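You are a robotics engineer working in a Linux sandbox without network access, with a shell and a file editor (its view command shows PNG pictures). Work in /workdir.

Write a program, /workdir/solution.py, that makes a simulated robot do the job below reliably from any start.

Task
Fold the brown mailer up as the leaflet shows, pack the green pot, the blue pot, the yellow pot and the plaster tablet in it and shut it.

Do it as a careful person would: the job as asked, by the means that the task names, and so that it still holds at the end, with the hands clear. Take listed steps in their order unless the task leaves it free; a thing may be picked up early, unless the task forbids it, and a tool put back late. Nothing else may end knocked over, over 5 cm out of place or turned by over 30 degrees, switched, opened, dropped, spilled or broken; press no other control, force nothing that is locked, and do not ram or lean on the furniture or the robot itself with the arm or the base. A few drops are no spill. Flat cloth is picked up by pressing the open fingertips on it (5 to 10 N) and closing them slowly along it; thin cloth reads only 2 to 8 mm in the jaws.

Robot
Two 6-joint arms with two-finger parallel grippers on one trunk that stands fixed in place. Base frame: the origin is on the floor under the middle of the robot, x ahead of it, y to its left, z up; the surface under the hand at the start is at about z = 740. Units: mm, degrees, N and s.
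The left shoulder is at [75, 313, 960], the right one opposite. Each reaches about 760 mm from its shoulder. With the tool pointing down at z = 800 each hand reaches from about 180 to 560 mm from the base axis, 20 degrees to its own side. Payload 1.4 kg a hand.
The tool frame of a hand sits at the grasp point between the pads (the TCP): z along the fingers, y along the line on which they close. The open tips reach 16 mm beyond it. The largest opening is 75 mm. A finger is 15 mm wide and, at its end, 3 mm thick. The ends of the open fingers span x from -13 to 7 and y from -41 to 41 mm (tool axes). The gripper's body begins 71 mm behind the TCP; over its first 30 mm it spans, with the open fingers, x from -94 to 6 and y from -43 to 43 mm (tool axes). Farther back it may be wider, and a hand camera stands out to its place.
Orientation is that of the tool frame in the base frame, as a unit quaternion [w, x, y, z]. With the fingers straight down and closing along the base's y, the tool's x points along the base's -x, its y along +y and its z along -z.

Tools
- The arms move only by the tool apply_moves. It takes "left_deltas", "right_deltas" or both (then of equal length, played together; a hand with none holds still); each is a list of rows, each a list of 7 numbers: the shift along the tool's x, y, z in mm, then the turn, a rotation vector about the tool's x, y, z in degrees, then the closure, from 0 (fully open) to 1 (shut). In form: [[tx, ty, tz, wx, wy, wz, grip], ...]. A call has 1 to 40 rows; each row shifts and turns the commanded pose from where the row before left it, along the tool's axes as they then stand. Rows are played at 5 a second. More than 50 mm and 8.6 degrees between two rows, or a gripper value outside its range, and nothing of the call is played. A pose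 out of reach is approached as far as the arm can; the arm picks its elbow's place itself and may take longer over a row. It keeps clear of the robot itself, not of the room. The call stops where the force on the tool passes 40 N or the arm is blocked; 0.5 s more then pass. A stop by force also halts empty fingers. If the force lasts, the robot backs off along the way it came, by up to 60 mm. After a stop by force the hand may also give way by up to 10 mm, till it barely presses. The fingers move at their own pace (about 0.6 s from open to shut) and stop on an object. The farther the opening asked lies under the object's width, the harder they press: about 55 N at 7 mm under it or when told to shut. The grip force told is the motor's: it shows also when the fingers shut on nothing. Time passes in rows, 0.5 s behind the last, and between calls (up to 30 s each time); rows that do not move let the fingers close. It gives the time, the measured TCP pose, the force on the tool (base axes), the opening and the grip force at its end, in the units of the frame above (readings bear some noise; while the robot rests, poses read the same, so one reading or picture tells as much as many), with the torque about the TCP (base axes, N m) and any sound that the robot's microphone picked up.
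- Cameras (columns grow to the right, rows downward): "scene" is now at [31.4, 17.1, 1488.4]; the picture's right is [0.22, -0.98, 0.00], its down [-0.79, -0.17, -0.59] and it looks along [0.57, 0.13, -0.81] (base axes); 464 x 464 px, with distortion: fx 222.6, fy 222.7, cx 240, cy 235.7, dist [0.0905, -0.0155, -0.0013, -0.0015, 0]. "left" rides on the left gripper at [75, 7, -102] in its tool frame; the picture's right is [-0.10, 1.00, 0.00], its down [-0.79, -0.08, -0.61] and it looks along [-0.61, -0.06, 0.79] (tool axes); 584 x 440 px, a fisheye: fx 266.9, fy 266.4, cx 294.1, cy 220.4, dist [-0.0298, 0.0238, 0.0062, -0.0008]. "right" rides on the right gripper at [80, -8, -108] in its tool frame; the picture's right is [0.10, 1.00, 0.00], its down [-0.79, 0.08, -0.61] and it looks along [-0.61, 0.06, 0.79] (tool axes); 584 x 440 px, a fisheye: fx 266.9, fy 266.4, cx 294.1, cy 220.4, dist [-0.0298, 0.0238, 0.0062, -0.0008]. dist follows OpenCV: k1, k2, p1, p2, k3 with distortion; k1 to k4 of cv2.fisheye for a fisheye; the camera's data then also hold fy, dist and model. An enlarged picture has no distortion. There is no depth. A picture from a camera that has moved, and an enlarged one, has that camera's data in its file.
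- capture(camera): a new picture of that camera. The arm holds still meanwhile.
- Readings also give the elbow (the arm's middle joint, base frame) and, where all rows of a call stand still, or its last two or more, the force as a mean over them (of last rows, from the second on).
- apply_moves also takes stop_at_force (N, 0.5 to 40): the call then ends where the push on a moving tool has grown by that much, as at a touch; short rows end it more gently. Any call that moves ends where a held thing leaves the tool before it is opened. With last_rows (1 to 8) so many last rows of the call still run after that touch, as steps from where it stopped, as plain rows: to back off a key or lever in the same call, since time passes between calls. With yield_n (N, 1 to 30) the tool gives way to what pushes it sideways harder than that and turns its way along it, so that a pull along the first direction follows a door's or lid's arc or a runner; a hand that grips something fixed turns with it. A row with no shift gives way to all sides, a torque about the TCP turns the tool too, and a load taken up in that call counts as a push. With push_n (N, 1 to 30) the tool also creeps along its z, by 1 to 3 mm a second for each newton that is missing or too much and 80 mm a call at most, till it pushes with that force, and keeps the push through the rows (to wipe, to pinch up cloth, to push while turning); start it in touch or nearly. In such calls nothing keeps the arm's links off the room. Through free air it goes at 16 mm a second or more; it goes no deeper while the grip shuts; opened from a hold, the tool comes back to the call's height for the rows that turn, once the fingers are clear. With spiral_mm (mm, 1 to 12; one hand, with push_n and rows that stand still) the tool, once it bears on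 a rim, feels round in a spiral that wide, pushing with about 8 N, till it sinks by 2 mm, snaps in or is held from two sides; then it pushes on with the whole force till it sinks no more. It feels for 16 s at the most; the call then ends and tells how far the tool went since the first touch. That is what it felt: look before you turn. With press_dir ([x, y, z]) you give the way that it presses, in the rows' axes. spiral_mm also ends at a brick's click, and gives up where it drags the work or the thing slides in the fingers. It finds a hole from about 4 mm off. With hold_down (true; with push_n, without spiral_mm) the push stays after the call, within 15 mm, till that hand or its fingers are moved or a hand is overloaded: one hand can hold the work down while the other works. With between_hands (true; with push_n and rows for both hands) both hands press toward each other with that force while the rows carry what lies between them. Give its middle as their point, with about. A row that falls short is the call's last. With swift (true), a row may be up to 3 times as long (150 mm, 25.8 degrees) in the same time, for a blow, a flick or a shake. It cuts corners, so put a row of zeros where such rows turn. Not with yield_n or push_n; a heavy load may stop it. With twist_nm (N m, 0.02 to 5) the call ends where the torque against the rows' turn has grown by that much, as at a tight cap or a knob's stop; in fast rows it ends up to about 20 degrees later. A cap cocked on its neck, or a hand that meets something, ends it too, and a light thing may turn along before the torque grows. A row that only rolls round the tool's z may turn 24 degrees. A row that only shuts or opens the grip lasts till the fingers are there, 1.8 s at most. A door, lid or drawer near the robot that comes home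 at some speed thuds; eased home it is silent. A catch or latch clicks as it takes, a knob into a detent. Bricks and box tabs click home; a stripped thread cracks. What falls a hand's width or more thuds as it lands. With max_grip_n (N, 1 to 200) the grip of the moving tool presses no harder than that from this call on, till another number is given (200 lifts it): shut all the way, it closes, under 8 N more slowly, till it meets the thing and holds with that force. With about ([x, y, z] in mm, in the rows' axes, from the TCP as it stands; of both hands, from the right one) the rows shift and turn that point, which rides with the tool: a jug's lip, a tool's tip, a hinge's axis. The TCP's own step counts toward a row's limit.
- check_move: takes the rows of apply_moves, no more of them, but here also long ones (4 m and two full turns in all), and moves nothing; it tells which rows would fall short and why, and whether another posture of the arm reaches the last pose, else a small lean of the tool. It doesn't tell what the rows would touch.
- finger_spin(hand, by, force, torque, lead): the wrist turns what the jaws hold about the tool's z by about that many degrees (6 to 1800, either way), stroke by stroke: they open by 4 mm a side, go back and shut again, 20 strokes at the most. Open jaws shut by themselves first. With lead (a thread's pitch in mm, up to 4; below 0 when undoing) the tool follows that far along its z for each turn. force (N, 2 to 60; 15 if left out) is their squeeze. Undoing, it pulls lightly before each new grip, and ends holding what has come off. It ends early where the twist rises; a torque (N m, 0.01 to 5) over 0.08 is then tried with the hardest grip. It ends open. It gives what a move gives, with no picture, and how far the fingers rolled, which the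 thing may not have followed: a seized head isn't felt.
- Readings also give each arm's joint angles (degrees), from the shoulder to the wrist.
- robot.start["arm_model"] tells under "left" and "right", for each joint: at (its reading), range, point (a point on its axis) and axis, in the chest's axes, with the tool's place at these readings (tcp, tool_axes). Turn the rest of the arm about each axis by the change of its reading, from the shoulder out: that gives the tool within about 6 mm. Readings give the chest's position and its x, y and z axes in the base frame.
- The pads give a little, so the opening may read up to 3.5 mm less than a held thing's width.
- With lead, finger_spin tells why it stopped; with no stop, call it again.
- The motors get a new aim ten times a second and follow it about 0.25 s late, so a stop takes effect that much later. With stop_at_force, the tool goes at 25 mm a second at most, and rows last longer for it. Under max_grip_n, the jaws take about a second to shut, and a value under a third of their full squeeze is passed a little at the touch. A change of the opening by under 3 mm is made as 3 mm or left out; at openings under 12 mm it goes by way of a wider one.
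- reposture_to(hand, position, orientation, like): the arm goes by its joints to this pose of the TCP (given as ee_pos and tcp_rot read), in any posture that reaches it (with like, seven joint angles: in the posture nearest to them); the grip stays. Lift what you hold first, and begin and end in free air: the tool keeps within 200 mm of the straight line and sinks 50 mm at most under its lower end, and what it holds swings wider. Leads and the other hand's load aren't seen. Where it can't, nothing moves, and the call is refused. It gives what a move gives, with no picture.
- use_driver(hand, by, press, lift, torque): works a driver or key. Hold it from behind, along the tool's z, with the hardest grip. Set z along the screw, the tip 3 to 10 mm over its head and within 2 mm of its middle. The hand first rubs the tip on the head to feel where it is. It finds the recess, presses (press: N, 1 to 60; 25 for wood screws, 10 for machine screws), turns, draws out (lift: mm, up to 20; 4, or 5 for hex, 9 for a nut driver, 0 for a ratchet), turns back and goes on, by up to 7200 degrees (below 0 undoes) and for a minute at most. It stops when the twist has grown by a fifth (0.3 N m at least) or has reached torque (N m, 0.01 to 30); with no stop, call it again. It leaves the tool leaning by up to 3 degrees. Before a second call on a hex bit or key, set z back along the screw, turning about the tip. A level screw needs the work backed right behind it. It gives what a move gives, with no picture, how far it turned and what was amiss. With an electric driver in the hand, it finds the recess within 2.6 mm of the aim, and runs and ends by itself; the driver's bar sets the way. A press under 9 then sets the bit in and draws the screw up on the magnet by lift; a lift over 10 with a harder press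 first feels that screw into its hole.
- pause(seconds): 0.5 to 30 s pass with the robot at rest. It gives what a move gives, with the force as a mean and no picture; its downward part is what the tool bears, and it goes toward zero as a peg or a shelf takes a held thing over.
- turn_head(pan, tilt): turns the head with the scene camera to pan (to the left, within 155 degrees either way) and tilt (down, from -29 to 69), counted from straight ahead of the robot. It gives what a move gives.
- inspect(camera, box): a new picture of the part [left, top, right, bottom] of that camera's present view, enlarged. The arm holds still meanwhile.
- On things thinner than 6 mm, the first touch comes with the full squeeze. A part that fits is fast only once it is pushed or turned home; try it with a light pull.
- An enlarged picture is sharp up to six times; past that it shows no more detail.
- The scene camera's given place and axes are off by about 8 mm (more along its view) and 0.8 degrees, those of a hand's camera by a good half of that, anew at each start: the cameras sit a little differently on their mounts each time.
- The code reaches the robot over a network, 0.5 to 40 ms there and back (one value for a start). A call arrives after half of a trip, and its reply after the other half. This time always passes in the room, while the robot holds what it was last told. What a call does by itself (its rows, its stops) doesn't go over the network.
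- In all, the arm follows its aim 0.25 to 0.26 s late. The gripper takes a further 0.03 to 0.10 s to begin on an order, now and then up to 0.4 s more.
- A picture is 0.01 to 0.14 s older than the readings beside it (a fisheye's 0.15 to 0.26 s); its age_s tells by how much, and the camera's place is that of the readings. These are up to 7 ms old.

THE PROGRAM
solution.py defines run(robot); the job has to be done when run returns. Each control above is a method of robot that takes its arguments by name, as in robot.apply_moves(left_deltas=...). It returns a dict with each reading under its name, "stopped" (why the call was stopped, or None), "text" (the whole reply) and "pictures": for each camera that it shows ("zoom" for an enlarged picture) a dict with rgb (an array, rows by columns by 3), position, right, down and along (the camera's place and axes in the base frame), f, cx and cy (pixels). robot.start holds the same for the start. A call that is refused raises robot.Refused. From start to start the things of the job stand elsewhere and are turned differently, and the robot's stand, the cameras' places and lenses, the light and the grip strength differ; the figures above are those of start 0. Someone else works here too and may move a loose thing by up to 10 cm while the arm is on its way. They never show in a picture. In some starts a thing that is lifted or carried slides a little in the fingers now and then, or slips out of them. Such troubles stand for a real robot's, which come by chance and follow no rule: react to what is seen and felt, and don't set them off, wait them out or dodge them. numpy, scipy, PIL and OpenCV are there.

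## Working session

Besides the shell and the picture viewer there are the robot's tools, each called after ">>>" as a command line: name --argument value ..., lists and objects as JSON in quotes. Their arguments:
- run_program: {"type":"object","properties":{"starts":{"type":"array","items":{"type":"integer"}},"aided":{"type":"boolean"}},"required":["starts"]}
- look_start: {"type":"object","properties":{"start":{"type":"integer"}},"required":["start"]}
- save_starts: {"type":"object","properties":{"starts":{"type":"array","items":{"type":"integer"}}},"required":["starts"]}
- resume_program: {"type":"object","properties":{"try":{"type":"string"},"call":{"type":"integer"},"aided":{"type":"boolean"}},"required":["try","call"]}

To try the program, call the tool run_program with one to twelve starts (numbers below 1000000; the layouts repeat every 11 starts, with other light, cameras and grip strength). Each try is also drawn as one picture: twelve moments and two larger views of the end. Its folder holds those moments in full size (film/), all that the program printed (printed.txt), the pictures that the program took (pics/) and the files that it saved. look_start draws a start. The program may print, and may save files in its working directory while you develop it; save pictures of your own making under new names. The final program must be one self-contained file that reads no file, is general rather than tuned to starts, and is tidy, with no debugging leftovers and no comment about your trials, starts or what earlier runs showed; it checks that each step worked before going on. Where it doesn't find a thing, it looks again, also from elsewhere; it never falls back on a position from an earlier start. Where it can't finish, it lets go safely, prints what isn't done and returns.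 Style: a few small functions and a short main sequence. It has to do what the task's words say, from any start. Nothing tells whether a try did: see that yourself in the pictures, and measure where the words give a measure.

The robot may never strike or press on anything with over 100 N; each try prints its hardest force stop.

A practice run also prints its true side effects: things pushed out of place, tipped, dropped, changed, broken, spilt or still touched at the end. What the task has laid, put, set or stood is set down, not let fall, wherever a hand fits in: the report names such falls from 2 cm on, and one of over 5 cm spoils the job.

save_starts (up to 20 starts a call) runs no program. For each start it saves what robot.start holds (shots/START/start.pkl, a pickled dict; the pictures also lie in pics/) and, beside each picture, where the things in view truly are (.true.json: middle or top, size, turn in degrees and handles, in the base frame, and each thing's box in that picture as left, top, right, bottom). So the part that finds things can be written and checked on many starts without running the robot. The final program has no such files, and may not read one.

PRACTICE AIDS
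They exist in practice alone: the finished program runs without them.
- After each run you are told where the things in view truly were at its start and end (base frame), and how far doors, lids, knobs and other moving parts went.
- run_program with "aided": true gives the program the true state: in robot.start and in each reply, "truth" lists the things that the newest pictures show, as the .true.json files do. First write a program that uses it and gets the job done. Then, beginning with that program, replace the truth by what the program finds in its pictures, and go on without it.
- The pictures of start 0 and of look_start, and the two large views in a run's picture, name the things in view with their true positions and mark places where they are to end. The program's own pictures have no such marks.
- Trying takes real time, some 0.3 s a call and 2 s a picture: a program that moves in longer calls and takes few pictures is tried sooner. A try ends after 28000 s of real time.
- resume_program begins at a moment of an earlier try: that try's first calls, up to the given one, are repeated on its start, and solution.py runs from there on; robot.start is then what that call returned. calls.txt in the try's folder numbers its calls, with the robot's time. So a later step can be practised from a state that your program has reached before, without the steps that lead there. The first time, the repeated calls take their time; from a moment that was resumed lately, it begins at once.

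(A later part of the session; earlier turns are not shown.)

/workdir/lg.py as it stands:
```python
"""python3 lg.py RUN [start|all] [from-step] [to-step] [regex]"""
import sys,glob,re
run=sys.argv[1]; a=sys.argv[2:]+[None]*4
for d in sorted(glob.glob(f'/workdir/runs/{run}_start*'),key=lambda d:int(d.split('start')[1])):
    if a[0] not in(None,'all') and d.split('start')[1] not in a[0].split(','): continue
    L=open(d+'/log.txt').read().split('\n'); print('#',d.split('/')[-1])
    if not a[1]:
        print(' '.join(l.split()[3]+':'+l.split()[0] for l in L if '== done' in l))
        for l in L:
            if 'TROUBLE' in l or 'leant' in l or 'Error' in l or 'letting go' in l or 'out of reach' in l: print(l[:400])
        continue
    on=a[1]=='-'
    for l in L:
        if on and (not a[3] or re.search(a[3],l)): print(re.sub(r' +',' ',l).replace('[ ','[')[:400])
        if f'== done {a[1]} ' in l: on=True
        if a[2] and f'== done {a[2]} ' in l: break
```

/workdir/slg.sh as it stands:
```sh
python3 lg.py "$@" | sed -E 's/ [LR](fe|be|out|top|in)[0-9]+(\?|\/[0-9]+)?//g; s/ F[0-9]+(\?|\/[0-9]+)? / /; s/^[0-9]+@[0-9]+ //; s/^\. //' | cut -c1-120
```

```bash
cd /workdir; cat src/i_shut.py src/j_main.py
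```

```text
from h_fold import *

# ---------------------------------------------------------------- packing and shutting

BERTHS = dict(zip(THINGS, ((50, 55), (9, 19), (-27, -15), (-61, -48))))      # where along the tray each is lowered, and slid to


def straighten(rig):
    """Slides the tray back to its place."""
    rig.look()
    work, hand = work_places(rig)[2], rig.hands[L if rig.mailer.pose.p[1] > -100 else R]
    off = rig.mailer.pose.minus(work)
    if np.abs(off[:2]).max() > 15 or abs(off[5]) > 4:
        hold_front(rig, hand, 30, 55)
        hand.insist(*(rig.holder.at(0, 87, 2, between(rig.mailer.pose, work, t)) for t in (.3, .6, .85, 1, 1)))
        rig.mailer, rig.holder.frame = Mailer(work, rig.mailer.angles), work
        release(rig, 87)
        rig.look()


def in_tray(rig, name):
    middle = rig.mailer.pose.p
    score, thing = find_thing(rig.from_head(grid(middle, 130, 130).reshape(-1, 3)), name, middle, 110, shade=1)
    return score > .4 and (np.abs(rig.mailer.pose.inv()(thing.p)[:2]) < (90, 45)).all()


def put_in(rig, name):
    """Brings a thing round the lid's wing and lowers it into the tray, with the wrist leaning away from the lid.

    It passes over the wall with room to spare, as it may have slid down between the fingers."""
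    hand, held = pick(rig, name, search(rig, [name])[name])
    side, (above, berth), way = SIGN[hand.h], BERTHS[name], rig.load.way
    start, yaw = rig.mailer.pose.inv()(way[0][0]), yaw_of(rig.mailer.pose) - side * 92

    def at(u, v, z):
        foot = rig.mailer.pose((u, v, z))
        aim = carrying(hand, held, foot, yaw)
        return aim._replace(pose=aim.pose.moved(np.r_[NONE, 8 * rig.mailer.pose.Q[:, 0]], foot))

    stops = [(rig.mailer.pose((side * 240, start[1], 0)), way[0][1]), (rig.mailer.pose((side * 235, -35, 0)), yaw)]
    for stop in stops if abs(start[0]) < 235 and start[1] > -10 else stops[1:]:
        carry(hand, held, *stop)
        way.append(stop)
    hand.go(at(side * 190, -25, 84), at(above, -6, 84), step=25)
    rig.look(hand)
    require(hand.width() > 20, f'the {name} slipped out')
    beyond = hand.insist(at(above, 3, 70)) * (1, 1, 0)
    hand.go(*(shifted(at(above, 3, z), beyond) for z in (40, 22, 14)), step=9)
    beyond = hand.insist(at(berth, 3, 13), beyond=beyond, step=6) * (1, 1, 0)
    hand.go(*(shifted(at(berth, 3, z), beyond) for z in (12, 7, 2)), step=9)
    rig.load = None
    hand.let_go(hand.width() + 9, 0, vec(0, -6, 75))
    hand.go(shifted(hand.aim, rig.mailer.pose.Q @ (side * 200 - berth, -40, 20)), step=30, leeway=50)


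def pack(rig, name):
    straighten(rig)
    if not in_tray(rig, name):
        put_in(rig, name)
        require(in_tray(rig, name), f'the {name} is not in the tray')


def flap_aim(hand, u, angle, width, back=0, press=0, hinge=(50, 147)):
    """Jaws on the tuck flap, which leans forward by an angle."""
    Q = wall_tool(90 - angle, 30)
    return hand.at(vec(u, *hinge) + 17 * slope(90 - angle) - back * Q[:, 2], Q, width, -press * Z)


def hold_lid(rig, hand, u):
    """Pinches the flap and stands the lid upright."""
    def at(width, back):
        angles = rig.mailer.angles
        angle = angles['back'] + angles['lid'] + angles['flap'] - 90
        Q = wall_tool(90 - np.clip(angle, back / 4, 70), 30)
        return hand.at(rig.mailer.place('lid', u, 194.4) + 17 * slope(90 - angle) - back * wall_tool(90 - angle, 30)[:, 2], Q, width)

    rig.look()
    hand.travel(at(42, 70))
    rig.look(hand)
    hand.go(at(42, 65), at(42, 40), *(at(w, 0) for w in (42, 26, 15, 7, 0, 0)), step=20)
    require(1 < hand.width() < 5, 'the lid is not in the hand')
    flap = min(50, rig.mailer.angles['flap']) * (rig.mailer.angles['flap'] > 20)
    hand.go(flap_aim(hand, u, flap, 0), flap_aim(hand, u, flap, 0, press=6), step=8)
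    rig.look(expect={'lid': 90 - rig.mailer.angles['back'], 'flap': flap})


def wing_aim(hand, u, v, width=45, force=NONE, z=98):
    """The place is that of the front finger."""
    return hand.at((u, v, z), end_tool(33, 8), width, vec(*force, 0)[:3], finger=-Y)


def pinch_wing(rig, hand):
    """A finger sweeps the wing round from behind, and the jaws press it flat against the lid."""
    hand.travel(wing_aim(hand, 195, 72, z=140))
    rig.look(hand)
    hand.go(wing_aim(hand, 155, 70, z=110), wing_aim(hand, 121, 67), step=20)
    hand.go(*(wing_aim(hand, u, v, 45, force) for u, v, *force in
              ((121, 40, 0, -2.5), (119, 27, -1, -2.5), (111, 19, -2.5, -1.5), (99, 17, -3, 0), (85, 20, -3, 1), (76, 26, -2, 2))), step=10)
    beyond = hand.insist(wing_aim(hand, 74, 27, 36, (-2, 2))) @ rig.mailer.pose.Q[:, 0] * rig.mailer.pose.Q[:, 0]
    hand.go(*(shifted(wing_aim(hand, 74, v, w, (0, 0, -press)), beyond) for v, w, press in ((29, 26, 0), (34, 17, 0), (39, 8, 0), (39, 8, 4))), step=10)
    rig.mailer.angles[hand.h + ' wing'] = 165


def leave_wing(rig, hand):
    hand.go(*(wing_aim(hand, *stop) for stop in ((75, 35, 18), (77, 29, 30), (83, 21, 40), (108, 17))),
            wing_aim(hand, 143, 17, z=118), wing_aim(hand, 215, 10, z=150), step=20)
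    rig.mailer.angles[hand.h + ' wing'] = 98


def fold_wing(rig, h):
    """Leaflet 6: one wing."""
    name, holder = h + ' wing', rig.hands[OTHER[h]]
    straighten(rig)
    hold_lid(rig, holder, 35)
    pinch_wing(rig, rig.hands[h])
    rig.wait(3)
    leave_wing(rig, rig.hands[h])
    holder.let_go(30, 60, vec(90, 0, 35))
    require(rig.look(doubt={name: (0, 130)})[name] > 83, f'the {name} does not stay in')


def lid_aim(hand, lid, flap, pitch, spare=2, press=0, r=33):
    """One finger is behind the lid and one on the flap, which they hold folded; pitch is the hand's, forward."""
    edge = vec(35, 48.5, 52.7) + 94 * slope(90 - lid)
    p, behind = edge + r * slope(90 - lid - flap) - 2.5 * slope(-lid - flap), slope(180 - lid)
    width = (edge + 1.5 * behind - p) @ behind / (slope(180 - pitch) @ behind) + spare
    return hand.at(p, wall_tool(90 - pitch, 28), width, press * slope(-min(90, lid + flap)), finger=-Y)


def crease_flap(rig, hand):
    """Leaflet 6: bends the flap forward as far as the wrist goes, and lets go of it."""
    hand.go(*(flap_aim(hand, 45, a, 0, press=5, hinge=(50 + a / 25, 147)) for a in np.linspace(rig.mailer.angles['flap'], 74, 8)))
    rig.wait(3)
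    hand.go(*(flap_aim(hand, 45, *stop) for stop in ((63, 0), (52, 0), (42, 0), (42, 22), (42, 22), (42, 22, 50), (42, 22, 80))), step=25)


def fold_flap(rig, hand):
    """Folds the creased flap down between the fingers. Gives how far beyond its aim the hand has to press.

    The angle matters: with less the finger's press tips the lid forward, and with more the flap traps the wing."""
    hand.travel(shifted(lid_aim(hand, 0, 10, 0, 36), rig.mailer.pose.Q @ (25, 0, 40)))
    angles = rig.look(hand, {'flap': 43}, {'flap': (0, 70)})
    require(angles['flap'] > 25, 'the flap does not stay bent')
    lid, back = np.clip(angles['back'] + angles['lid'] - 89, 0, 10), rig.mailer.pose.Q[:, 1]
    hand.go(lid_aim(hand, lid, 10, 0, 36), lid_aim(hand, lid, 30, 0, 24), step=11)
    aims = [lid_aim(hand, max(lid + 1, flap / 16), flap, 0, spare, press, 35) for flap, spare, press in
            ((50, 16, 1.5), (66, 10, 4), (80, 7, 5), (90, 4, 5), (96, 3, 5))]
    beyond = hand.insist(*aims) * Z
    hand.go(shifted(aims[-1], beyond + 4 * back), step=6)
    for _ in range(12):
        short = 109.5 - rig.look(hand, {'flap': 106}, {'flap': (35, 135)})['flap']
        if abs(short) < 3.6:
            return beyond
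        require(short < 30, 'the flap is not between the fingers')
        hand.go(shifted(hand.aim, np.clip(.6 * short, -8, 2.5) * (.5 * back - Z)), step=5)
    raise Trouble('the flap does not follow the finger')


def lower_lid(rig, hand, beyond):
    """Leaflet 7: leads the flap in behind the front wall, then presses the lid home. The box may creep meanwhile."""
    def felt():
        """The lid's angle as the rear finger tells it, and how far out that finger is."""
        _, v, z = rig.mailer.pose.inv()(hand.pose()(fingertip(hand.pose().Q, hand.width(), rig.mailer.pose.Q[:, 1]))) - (0, 48.5, 52.7)
        return np.degrees(np.arctan2(-v, z)), np.clip(np.hypot(v, z), 55, 72)

    def on_top(lid, press=0, pitch=0, width=70, r=68, rise=0):
        """The rear finger is on the outside of the lid."""
        p = vec(35, 48.5, 52.7 + rise) + r * slope(90 - lid) - 2 * slope(-lid)
        return hand.at(p, wall_tool(90 - pitch, 28), width, -press * Z, finger=Y)

    rig.lid_bent = True
    for stops in (((4, 116, 2), (10, 120, 8), (22, 120, 17), (35, 120, 26)), ((48, 120, 35), (56, 120, 41), (63, 120, 45), (69, 120, 47))):
        beyond = hand.insist(*(lid_aim(hand, *stop, press=4) for stop in stops), beyond=beyond)
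        rig.look(hand, {'lid': stops[-1][0], 'flap': 115}, {'flap': (70, 135)})
    lid, r = felt()
    if lid < 64:
        hand.insist(*[on_top(69, 4, 47, hand.aim.width, r)] * 3, beyond=beyond)
        require(felt()[0] > 58, 'the lid does not come down')
    hand.go(on_top(71, 4, 35, 37, (r + 68) / 2), on_top(74, 4, 20, 41), on_top(78, 4, 5, 50), step=10)
    hand.go(on_top(85, 5), on_top(92, 7), on_top(93, 10), step=6)
    rig.wait(5)
    hand.go(*(on_top(90, rise=rise) for rise in (0, 30, 100)))
    rig.mailer.angles.update({'lid': 91, 'flap': 90, 'left wing': 95, 'right wing': 95})


def reopen(rig):
    """Bends a lid that has not stayed shut upright again, by a finger under its flap, while the other hand holds the tray down."""
    left, right = rig.hands[L], rig.hands[R]

    def bear(u, z, press=0):
        return left.at((u, -2, z), wall_tool(90, 52), 66, -press * Z)

    def under(angle, u=74):
        _, v, z = vec(0, 48.5, 52.7) + 108 * slope(90 - angle)
        return side_aim(right, u, z, 50, 0, v=v)

    left.travel(bear(150, 105))
    rig.look(left, {'lid': 52, 'flap': 50})
    left.go(bear(110, 72), bear(98, 62), bear(97, 56), bear(97, 52, 16))
    right.travel(under(85, 160))
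    right.go(under(85, 110), *map(under, range(85, -26, -10)), step=12, leeway=40)
    rig.wait(3)
    right.go(under(0), under(25), under(40), under(45, 160))
    left.let_go(66, 100)
    rig.lid_bent = rig.look(right, {'lid': 10, 'flap': 50}, {'lid': (-15, 60), 'flap': (10, 90)})['lid'] > 25
    require(not rig.lid_bent, 'the lid does not open again')


def lid_is_shut(rig):
    """Seen from the side, no card may stand out over the box or in front of it."""
    hand = rig.hands[R]
    rig.hands[L].home()
    hand.travel(hand.at((190, -40, 130), wall_tool(90, 30), OPEN))
    rig.look(hand)
    view = rig.from_hand(hand)
    hand.home()
    lines = np.linspace((-92, -45, 66), (-92, 45, 66), 30), np.linspace((-60, -63, 14), (60, -63, 14), 30)
    return all((sample(view.brown, view.project(rig.mailer.pose(P))[None]) > .55).mean() < .15 for P in lines)


def shut(rig):
    """Leaflet 6 and 7: the left wing, the flap, and the lid."""
    left, right = rig.hands[L], rig.hands[R]
    if rig.lid_bent:
        if lid_is_shut(rig):
            return
        reopen(rig)
    if rig.tries:
        (straighten if rig.mailer.angles['right wing'] > 80 else partial(fold_wing, h=R))(rig)
    hold_lid(rig, right, 45)
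    pinch_wing(rig, left)
    crease_flap(rig, right)
    beyond = fold_flap(rig, right)
    leave_wing(rig, left)
    require(78 < rig.look(left, doubt={'left wing': (40, 160)})['left wing'] < 135, 'the left wing does not stand right')
    lower_lid(rig, right, beyond)
    require(lid_is_shut(rig), 'the lid is not shut')
from i_shut import *

# ---------------------------------------------------------------- the job

def put_back(rig):
    """Returns a thing that is still in a hand to where it came from."""
    load, rig.load = rig.load, None
    if load and load.hand.width() > 20:
        hand, held, way = load
        hand.go(carrying(hand, held, (hand.pose() @ held).p * (1, 1, 0) + (TABLE + 70) * Z, bearing(hand.aim.pose.Q[:, 1])))
        for stop in way[::-1]:
            carry(hand, held, *stop, 70)
        set_down(rig, hand, held, *way[0])


def lower_mailer(rig):
    """Sets the mailer down if the holder has it lifted."""
    holder, rig.holder = rig.holder, None
    if holder and holder.hand.width() > 1 and holder.hand.pose().p[2] > TABLE + 60:
        holder.go((45, 75, 0), (20, 85, 0), (0, 85, 5))


def succeeds(rig, what, action):
    try:
        action()
        return True
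    except (Trouble, rig.robot.Refused) as trouble:
        print(f'{what}: {trouble}')
        return False


def make_safe(rig):
    """Sets down what the hands hold and takes them clear; if that fails, by a steeper way."""
    first, second = sorted(rig.hands.values(), key=lambda hand: any(user and user.hand is hand for user in (rig.holder, rig.load)))
    for hand in first, second:
        hand.slacken()
    for back in (80, 0, 40):
        actions = partial(first.withdraw, back), partial(put_back, rig), partial(lower_mailer, rig), partial(second.withdraw, back)
        if all([succeeds(rig, 'letting go', action) for action in actions]):
            return


def measure_anew(rig, hinges):
    """Measures hinges that a failed step may have moved: with the head, and with the hand on their side."""
    doubt = dict.fromkeys(hinges, (0, 125))
    rig.look(expect={name: min(rig.mailer.angles[name], rest) for name, rest in WALLS.items() if name in hinges}, doubt=doubt)
    for h, hand in rig.hands.items():
        if any(name.startswith(h) for name in hinges):
            hand.travel(side_aim(hand, 265, 80, 45, 0))
            rig.look(hand, doubt=doubt)
            hand.home()


def attempt(rig, what, step, hinges):
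    """Tries a step a few times."""
    def once():
        if rig.tries and hinges:
            measure_anew(rig, hinges)
        step(rig)

    for rig.tries in range(4):
        if succeeds(rig, what, once):
            return True
        make_safe(rig)
    return False


WALLS = {'back': 68, 'front': 46}     # as they spring back
STEPS = [('finding the mailer', survey, []),
         ('making room', clear_table, []),
         ('raising the front and back walls', raise_walls, [*WALLS]),
         ('folding the right ears in', partial(fold_ears, h=R), [*WALLS, 'right front ear', 'right back ear']),
         ('creasing the right wall', crease_side, [*WALLS, 'right outer']),
         ('folding the left ears in', partial(fold_ears, h=L), [*WALLS, 'left front ear', 'left back ear']),
         ('rolling the right wall over', roll_right, [*WALLS, 'right outer', 'right top', 'right inner']),
         ('rolling the left wall over', roll_left, ['left outer', 'left top', 'left inner']),
         *[(f'packing the {name}', partial(pack, name=name), ['lid']) for name in THINGS],
         ('folding the right wing', partial(fold_wing, h=R), ['lid', 'flap', 'right wing']),
         ('shutting the lid', shut, ['lid', 'flap', 'right wing', 'left wing'])]


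def run(robot):
    rig = Rig(robot)
    for i, step in enumerate(STEPS):
        if not attempt(rig, *step):
            print('Not done:', '; '.join(what for what, _, _ in STEPS[i:]))
            return
    print('The mailer is folded, packed and shut.')
```

```bash
cd /workdir; cat src/f_move.py
```

```text
from e_find import *

# ---------------------------------------------------------------- moving

class Trouble(Exception):
    """A step did not go as it should."""


def require(good, complaint):
    if not good:
        raise Trouble(complaint)


Aim = namedtuple('Aim', 'pose width tip force')
NONE = np.zeros(3)
OPEN = 75
MOST_GIVE = 140                   # a command farther beyond the work counts as a blocked arm
SHOULDERS = 150, 880              # x and z of the front lower edge of the plate that bears the arms


def tool(z, x):
    """The tool's axes from the way the fingers point and the side that the camera is on."""
    x = unit(x - z * (x @ z))
    return np.array([x, np.cross(z, x), z]).T


def shifted(aim, shift):
    return aim._replace(pose=Pose(shift) @ aim.pose)


def fingertip(pose, width, finger):
    """The tip of the finger on a given side, or the middle between the two, in the tool's frame."""
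    return vec(1, np.sign(pose[:, 1] @ finger) * width / 2, 16)


class Hand(Arm):
    """An arm in motion. Places on the mailer are written for the right hand; the left one mirrors them."""

    def __init__(self, rig, h):
        super().__init__(rig.reply, h)
        self.rig, self.h, self.mirror = rig, h, vec(SIGN[h], 1, 1)
        self.aim, self.sense = None, np.zeros(6)
        self.restart()

    def restart(self):
        self.command, self.goal = reading_pose(self.rig.reply, self.h), self.joints()

    def slacken(self):
        """Makes the measured pose the commanded one."""
        self.restart()
        x, y, z, w = map(float, Rotation.from_matrix(self.command.Q).as_quat())
        with suppress(self.rig.robot.Refused):
            self.rig.note(self.rig.robot.reposture_to(hand=self.h, position=self.command.p.tolist(), orientation=[w, x, y, z],
                                                      like=self.rig.reply[self.h + '_joint angles']))

    def joints(self):
        return vec(self.rig.reply[self.h + '_joint angles'])[JOINTS] + self.error

    def pose(self):
        return self.forward(self.joints())[0]

    def width(self):
        return self.rig.reply[self.h + '_grip_width']

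    def at(self, p, Q, width, force=NONE, finger=NONE, frame=None):
        """The aim that puts the fingertips at a place of the mailer's frame and pushes there with a force."""
        frame = frame or self.rig.mailer.pose
        Q = frame.Q @ (self.mirror[:, None] * Q * (1, SIGN[self.h], 1))
        tip = fingertip(Q, width, frame.Q @ (self.mirror * finger))
        return Aim(Pose(frame(self.mirror * p) - Q @ tip, Q), width, tip, frame.Q @ (self.mirror * force))

    def tip(self, frame=None):
        """Where the fingertip of the last aim is, in the mailer's frame."""
        return self.mirror * (frame or self.rig.mailer.pose).inv()(self.pose()(self.aim.tip))

    def upright(self, p, lean, width):
        """The aim over a place in the room, leaning away from the shoulder."""
        away = heading(bearing(p - self.points[0]))
        Q = tool(turn(np.cross(away, Z) * lean) @ -Z, -away)
        return Aim(Pose(p - Q @ (1, 0, 16), Q), width, vec(1, 0, 16), NONE)

    def lean_to_reach(self, p):
        return max(0, (np.linalg.norm((p - self.points[0])[:2]) - 455) / 4.4)

    def facing(self, aim):
        return vec(bearing(aim.pose.p - self.points[0]), 30, 90, 45, 90, 0)

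    def reaches(self, aim, elbow=15):
        """Whether the aim is in reach, with some room to spare, the elbow bent and the hand clear of the shoulders."""
        q, miss = self.inverse(aim.pose, self.facing(aim))
        hand = hand_spheres(aim.pose, aim.width)
        gap = np.hypot(np.maximum(0, hand[:, 0] - SHOULDERS[0]), np.maximum(0, SHOULDERS[1] - hand[:, 2])) - hand[:, 3]
        return miss < 1 and q[2] > elbow and (np.abs(q[:, None] - self.limits) > 7).all() and gap.min() > 28

    def solve(self, near, aim, leeway=10):
        q, miss = self.inverse(aim.pose, near)
        require(miss < leeway, 'a place is out of reach')
        return q

    def target(self, aim, q):
        """The pose to command so that the soft joints come to rest at q, pushing as aimed."""
        _, points, axes = self.forward(q)
        self.sense = np.where(np.abs(q - self.goal) > .15, np.sign(q - self.goal), self.sense)
        levers = np.cross(axes, aim.pose(aim.tip) - points)
        give = levers @ aim.force / 1000 / SPRING
        self.aim, self.goal = aim, q
        q = q - self.error + np.degrees(give) / max(1, np.linalg.norm(give @ levers) / MOST_GIVE) + FRICTION * self.sense
        return self.forward(np.clip(q, *(self.limits + (.7, -.7)).T))[0]

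    def rows_to(self, pose, step):
        return int(max(np.linalg.norm(pose.p - self.command.p) / step, np.linalg.norm(pose.minus(self.command)[3:]) / 8)) + 1

    def rows(self, pose, width, n):
        Q, shift = self.command.Q, (pose.p - self.command.p) / n
        spin = rotvec(Q.T @ pose.Q) / n
        self.command = pose
        return [[*map(float, np.r_[shift @ Q @ turn(spin * i), spin, np.clip(1 - width / OPEN, 0, 1)])] for i in range(n)]

    def go(self, *aims, step=15, **options):
        """Through the aims, in straight lines."""
        self.rig.move({self: aims}, step, **options)

    def lag(self):
        """How far the fingertip is short of its aim."""
        return self.aim.pose(self.aim.tip) - self.pose()(self.aim.tip)

    def insist(self, *aims, beyond=NONE, step=12):
        """Through the aims one by one, aiming as far beyond each as the soft arm was short of the last. Gives that shift."""
        for aim in aims:
            self.go(shifted(aim, beyond), step=step)
            beyond = .2 * beyond + .8 * self.lag()
            beyond *= min(1, 30 / np.linalg.norm(beyond))
        return beyond

    def swing(self, q, width):
        """Aims that lead to a posture with all joints turning evenly, but high enough to clear the mailer and the things."""
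        postures, card, floor = np.linspace(self.goal, q, int(np.abs(q - self.goal).max() / 5.5) + 2), self.rig.mailer.points(), TABLE + 110
        poses = [self.forward(a)[0] for a in postures]
        for a, pose in zip(postures, poses):
            spheres = self.spheres(a, max(width, self.width()))
            for rise in range(0, 160, 20):
                if (cdist(spheres[:, :3] + rise * Z, card).min(1) > spheres[:, 3] + 18).all():
                    break
                floor = max(floor, pose.p[2] + rise + 20)
        return [Aim(Pose(max(0, floor - pose.p[2]) * Z) @ pose, width, vec(1, 0, 16), NONE) for pose in poses]

    def within_reach(self, aim):
        """The aim, with the wrist leaning towards the shoulder as far as it takes to reach it."""
        tip = aim.pose(aim.tip)
        axis = np.cross(heading(bearing(tip - self.points[0])), Z)
        leaning = (aim._replace(pose=aim.pose.moved(np.r_[NONE, lean * axis], tip)) for lean in range(0, 31, 5))
        return next(filter(self.reaches, leaning), aim)

    def travel(self, aim):
        aim = self.within_reach(aim)
        self.go(*self.swing(self.solve(self.facing(aim), aim), aim.width), aim, step=48, leeway=150)
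        if np.linalg.norm(self.lag()) > 15:
            self.slacken()
            self.go(aim)

    def let_go(self, width, back=60, then=NONE):
        """Opens where it is, draws back along the fingers, and goes on by a shift in the mailer's frame."""
        pose, tip = Pose(self.pose().p, self.aim.pose.Q), self.aim.tip
        drawn = pose @ Pose((0, 0, -back))
        aims = [Aim(pose, self.aim.width, tip, NONE), *(Aim(p, width, tip, NONE) for p in (pose, pose, drawn))]
        away = self.within_reach(shifted(aims[-1], self.rig.mailer.pose.Q @ (self.mirror * then)))
        self.go(*aims, away, step=22, leeway=150, max_grip_n=200)

    def home(self):
        aim = self.upright(vec(290, -400 * SIGN[self.h], TABLE + 200), 0, OPEN)
        if np.abs(self.command.minus(aim.pose)).max() > 20:
            self.travel(aim)

    def withdraw(self, back=80):
        """Leaves whatever it touches, along the fingers and upwards, and goes home."""
        self.slacken()
        self.aim = Aim(self.pose(), self.width(), vec(1, 0, 16), NONE)
        if self.pose().p[2] < TABLE + 205:
            self.let_go(min(OPEN, self.width() + 24), back, vec(0, 40 - back / 2, 120 - back))
        self.home()


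class Rig:
    """The robot, and what it knows of the mailer."""

    def __init__(self, robot):
        self.robot, self.reply, self.clicks, self.tries = robot, robot.start, 0, 0
        self.hands = {h: Hand(self, h) for h in (L, R)}
        self.head, self.lens = Pose(), robot.start['pictures']['scene']
        self.mailer, self.holder, self.load, self.table, self.lid_bent = Mailer(Pose()), None, None, None, False

    def note(self, reply):
        self.reply = reply
        self.clicks += 'click' in str(reply.get('heard'))

    def move(self, ways, step=15, slow=1, leeway=10, again=6, **options):
        """Takes one hand or both through their aims, by so many mm a row at most and so many rows an aim at least."""
        rows, ends = {hand.h + '_deltas': [] for hand in ways}, [0]
        postures = [list(accumulate(aims, partial(hand.solve, leeway=leeway), initial=hand.goal))[1:] for hand, aims in ways.items()]
        for aims, qs in zip(zip(*ways.values()), zip(*postures)):
            poses = [hand.target(aim, q) for hand, aim, q in zip(ways, aims, qs)]
            n = max(slow, *(hand.rows_to(pose, step) for hand, pose in zip(ways, poses)))
            ends.append(ends[-1] + n)
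            for hand, aim, pose in zip(ways, aims, poses):
                rows[hand.h + '_deltas'] += hand.rows(pose, aim.width, n)
        for i in range(0, ends[-1], 40):
            self.note(self.robot.apply_moves(**{k: r[i:i + 40] for k, r in rows.items()}, **options))
            stop = self.reply['stopped'] or any('out of reach' in k for k in self.reply) and 'the arms were in each other\'s way'
            if stop:
                for hand in self.hands.values() if self.reply['stopped'] else ways:
                    hand.restart() if self.reply['stopped'] else hand.slacken()
                # Springy card that gives way between wide jaws is taken for a thing that was lost.
                row = re.search(r'row (\d+) \((left|right).*left the tool', stop)
                require(row and again and not self.load and self.hands[row[2]].width() > 1, stop)
                for hand in self.hands.values():
                    if hand not in ways and hand.aim:
                        hand.go(hand.aim, leeway=150, again=0)
                done, wider = np.searchsorted(ends[1:], i + int(row[1])), 3 * (again < 5)
                rest = {hand: [aim._replace(width=aim.width + wider * (aim.width > 12)) for aim in aims[done:]] for hand, aims in ways.items()}
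                return self.move(rest, step, slow, leeway, again - 1, **options)

    def wait(self, seconds):
        self.note(self.robot.pause(seconds=seconds))

    def view(self, picture, pose):
        spheres = np.vstack([hand.spheres(hand.joints(), hand.width()) for hand in self.hands.values()])
        return View(picture, pose, spheres[np.linalg.norm(spheres[:, :3] - pose.p, axis=1) > spheres[:, 3] + 8])

    def from_hand(self, hand):
        time.sleep(.3)
        picture = self.robot.capture(camera=hand.h)['pictures'][hand.h]
        hand.seen_from = hand.inverse(camera_pose(picture) @ hand.told_mount.inv(), hand.joints() - hand.error)[0]
        return self.view(picture, hand.forward(hand.seen_from + hand.error)[0] @ hand.mount)

    def from_head(self, points=None):
        """The scene camera's view, or the part of it that holds the points, enlarged."""
        if points is None:
            picture = self.lens = self.robot.capture(camera='scene')['pictures']['scene']
        else:
            size = np.array(self.lens['rgb'].shape[1::-1])
            uv = project(self.lens, camera_pose(self.lens) @ self.head, points)
            half = np.clip((np.ptp(uv, axis=0) / size).max() / 2, 1 / 12, .5) * size
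            middle = np.clip((uv.min(0) + uv.max(0)) / 2, half, size - half)
            picture = self.robot.inspect(camera='scene', box=[*map(float, np.r_[middle - half, middle + half])])['pictures']['zoom']
        return self.view(picture, camera_pose(picture) @ self.head)

    def look(self, hand=None, expect=None, doubt=None):
        """Finds the mailer anew. expect: hinges' likely angles; doubt: hinges' ranges to search."""
        def settled(start):
            corners = start.pose(np.vstack(start.solids()))
            return settle([*views, self.from_head(corners + 45 * unit(corners - corners.mean(0)))], start, doubt or {})

        expected, views = self.mailer.folded(expect or {}), [self.from_hand(hand)] if hand else []
        mailer, quality = settled(expected)
        if quality < .5:
            rough = find_mailer(self.from_head(), expected, expected.pose.p, 200, yaw_of(expected.pose) + np.arange(-50, 51, 5))
            mailer, quality = max((mailer, quality), settled(rough), key=lambda r: r[1])
        require(quality > .3, 'the mailer is not to be made out')
        self.mailer = mailer
        return mailer.angles
```

```bash
cd /workdir; sh slg.sh 091 55 wing shut | tail -n +1 | head -150
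```

```text
# 091_start55
look hold_lid - q0.99 [380 27 -91] err [1.6 0.2 -0.6] B91? Rwing98
hold_lid 78 r [80 50 225] off [-1 0 -2] w41.8 F 6 
look hold_lid r q0.75 [382 30 -91] err [3.1 3.6 -0.7] B91 Rwing96
hold_lid 80 r [45 49 164] off [0 -3 -3] w2.2 F 4 
hold_lid 83 r [45 50 164] off [0 -4 -4] w2.2 F 8 
look hold_lid - q1.00 [380 27 -91] err [1.2 -0.6 0. ] B92 Rwing98
pinch_wing 94 l [195 72 140] off [1 5 0] w45.1 F 5 
look pinch_wing l q0.62 [375 28 -91] err [-3.6 0.6 0. ] B92 Rwing98
pinch_wing 96 l [121 67 98] off [2 1 -4] w45.1 F 8 
pinch_wing 97 l [76 26 98] off [2 7 -2] w45.1 F 10 Lwing142
pinch_wing 99 l [74 27 98] off [0 8 -2] w36.2 F 5 Lwing145
pinch_wing 100 l [74 39 98] off [2 4 -5] w7.7 F 7 Lwing166
crease_flap 132 r [45 37 152] off [0 -2 0] w2.2 F 8 lid5 flap70
crease_flap 134 r [85 -8 211] off [0 -1 0] w22.1 F 4 flap38
fold_flap 141 r [60 45 220] off [0 -2 -1] w41.0 F 8 lid2
look fold_flap r q0.82 [378 29 -91] err [0.7 1.5 -0.2] B92 flap36 Lwing165 Rwing95
fold_flap 145 r [35 28 176] off [-1 5 -3] w41.0 F 12 flap41
fold_flap 148 r [35 15 169] off [-2 5 0] w43.7 F 8 lid6 flap44
fold_flap 148 r [37 6 160] off [-3 6 2] w43.7 F 9 B91 flap58
fold_flap 148 r [38 0 150] off [-5 10 6] w43.7 F 11 lid8 flap78
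fold_flap 148 r [40 -5 140] off [-6 14 12] w40.6 F 10 flap87
fold_flap 148 r [41 -9 131] off [-8 18 16] w40.6 F 12 flap100
fold_flap 149 l [73 36 99] off [4 3 -7] w7.9 F 5 lid3 flap124
fold_flap 149 r [35 8 126] off [3 -3 -6] w38.9 F 4 flap126
fold_flap 149 r [35 8 126] off [3 -3 -6] w38.9 F 4 
look fold_flap r q0.94 [377 30 -95] err [1.9 0.8 -0.5] B91? flap125 Lwing165 Rwing90/97
fold_flap 155 r [37 7 134] off [2 -1 -13] w39.1 F 3 
look fold_flap r q0.94 [376 32 -95] err [1.4 2.3 -0.5] B92? flap123 Lwing165 Rwing89/97
fold_flap 155 r [39 3 140] off [4 -2 -19] w39.1 F 5 
look fold_flap r q0.95 [369 30 -94] err [0.6 3.3 -0.5] B92? flap123 Lwing165 Rwing88/97
fold_flap 155 r [37 5 148] off [7 -2 -22] w39.6 F 7 lid1 flap124 Lwing161
look fold_flap r q0.90 [366 26 -94] err [0.7 3.4 -0.1] B91? flap120/124 Lwing165/160 Rwing88/97
fold_flap 155 r [35 6 153] off [10 -2 -23] w39.6 F 5 Lwing153
look fold_flap r q0.80 [365 20 -95] err [-0.1 3.7 -0.5] B91? flap117/124 Lwing165/152 Rwing90/97
fold_flap 155 r [33 6 154] off [10 -1 -24] w39.6 F 6 Lwing148
look fold_flap r q0.78 [363 17 -95] err [-0.4 3.6 0.2] B92? flap116/124 Lwing165/147 Rwing92/97
fold_flap 155 r [32 5 156] off [11 -1 -25] w39.6 F 4 Lwing139
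look fold_flap r q0.71 [362 14 -95] err [-0.2 4. 0. ] B92? flap115/124 Lwing164/139 Rwing93/97
fold_flap 155 r [32 4 156] off [12 -2 -24] w39.6 F 5 lid-2
look fold_flap r q0.68 [359 10 -95] err [-0.3 3.9 -0. ] B92? flap112/124 Lwing164/138 Rwing94
leave_wing 105 l [215 10 150] off [-1 1 -1] w45.6 F 8 
look shut l q0.61 [357 4 -96] err [-1.9 -1.8 -0.1] B93 flap108/124 Lwing141/138 Rwing91/97
TROUBLE shut the left wing does not stand right
PRINT ('shutting the lid: the left wing does not stand right',)
withdraw 179 l [260 49 256] off [0 0 -2] w69.6 F 9 
withdraw 180 l [368 -91 233] off [0 0 0] w74.9 F 5 
withdraw 179 r [74 40 237] off [2 -1 1] w63.6 F 9 lid0 flap74 Lwing100
withdraw 180 r [425 -18 154] off [1 0 0] w74.6 F 5 
look measure_anew - q0.90 [355 4 -97] err [-1.8 -3.3 -1.2] B94? lid-7? flap69? Lwing108/100 Rwing96
measure_anew 49 l [265 -12 80] off [2 -1 -1] w0.0 F 3 
look measure_anew l q0.82 [357 7 -96] err [0.2 -1. -0.2] B91? flap80? Lwing102 Rwing98?
measure_anew 51 l [384 -96 207] off [0 -2 -1] w74.9 F 2 
! right hand out of reach, approached as far as the arm can row 21 (row 21: the arm would meet the robot's body; short b
measure_anew 49 r [265 -12 80] off [11 15 23] w0.0 F 1 
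PRINT ("shutting the lid: the arms were in each other's way",)
! right hand out of reach, approached as far as the arm can row 4 (row 4: the arm would meet the robot's body; short by 
withdraw 179 r [328 -46 180] off [-52 48 -77] w24.0 F 1 
PRINT ("letting go: the arms were in each other's way",)
withdraw 179 r [276 43 223] off [1 -2 -2] w48.0 F 5 
withdraw 180 r [412 -19 200] off [0 -2 0] w74.9 F 6 
look measure_anew - q0.98 [358 7 -96] err [1.6 -1.2 -0.4] B92? lid-5? flap70? Lwing100 Rwing97
measure_anew 49 l [265 -12 80] off [-1 -1 -2] w0.0 F 4 
look measure_anew l q0.72 [357 4 -95] err [0.4 -3.5 -0.2] B91? flap73? Lwing93/100 Rwing98?
measure_anew 51 l [387 -101 206] off [0 0 1] w74.9 F 3 
! right hand out of reach, approached as far as the arm can row 21 (row 21: the arm would meet the robot's body; short b
measure_anew 49 r [265 -12 80] off [10 10 24] w0.0 F 1 
PRINT ("shutting the lid: the arms were in each other's way",)
! right hand out of reach, approached as far as the arm can row 1 (row 1: the arm would meet the robot's body; short by 
withdraw 179 r [327 -50 180] off [-52 48 -77] w0.0 F 1 
PRINT ("letting go: the arms were in each other's way",)
withdraw 179 r [275 38 224] off [1 -1 0] w24.0 F 4 
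withdraw 180 r [409 -24 203] off [-1 -2 -1] w74.9 F 6 
look measure_anew - q1.00 [358 7 -96] err [1.8 -1. -0.3] B92? flap70? Lwing100 Rwing97
measure_anew 49 l [265 -12 80] off [1 -1 -1] w0.0 F 3 
look measure_anew l q0.71 [356 5 -95] err [-0.4 -2.6 -0. ] B91? flap70? Lwing92/100 Rwing98?
measure_anew 51 l [388 -102 203] off [-1 -1 0] w74.9 F 3 
! right hand out of reach, approached as far as the arm can row 20 (row 20: the arm would meet the robot's body; short b
measure_anew 49 r [265 -12 80] off [9 9 26] w0.0 F 2 
PRINT ("shutting the lid: the arms were in each other's way",)
! right hand out of reach, approached as far as the arm can row 1 (row 1: the arm would meet the robot's body; short by 
withdraw 179 r [325 -51 183] off [-52 49 -76] w0.0 F 1 
PRINT ("letting go: the arms were in each other's way",)
withdraw 179 r [273 38 226] off [-1 -1 -1] w24.0 F 3 
withdraw 180 r [409 -27 205] off [-1 -1 0] w74.9 F 7 
```

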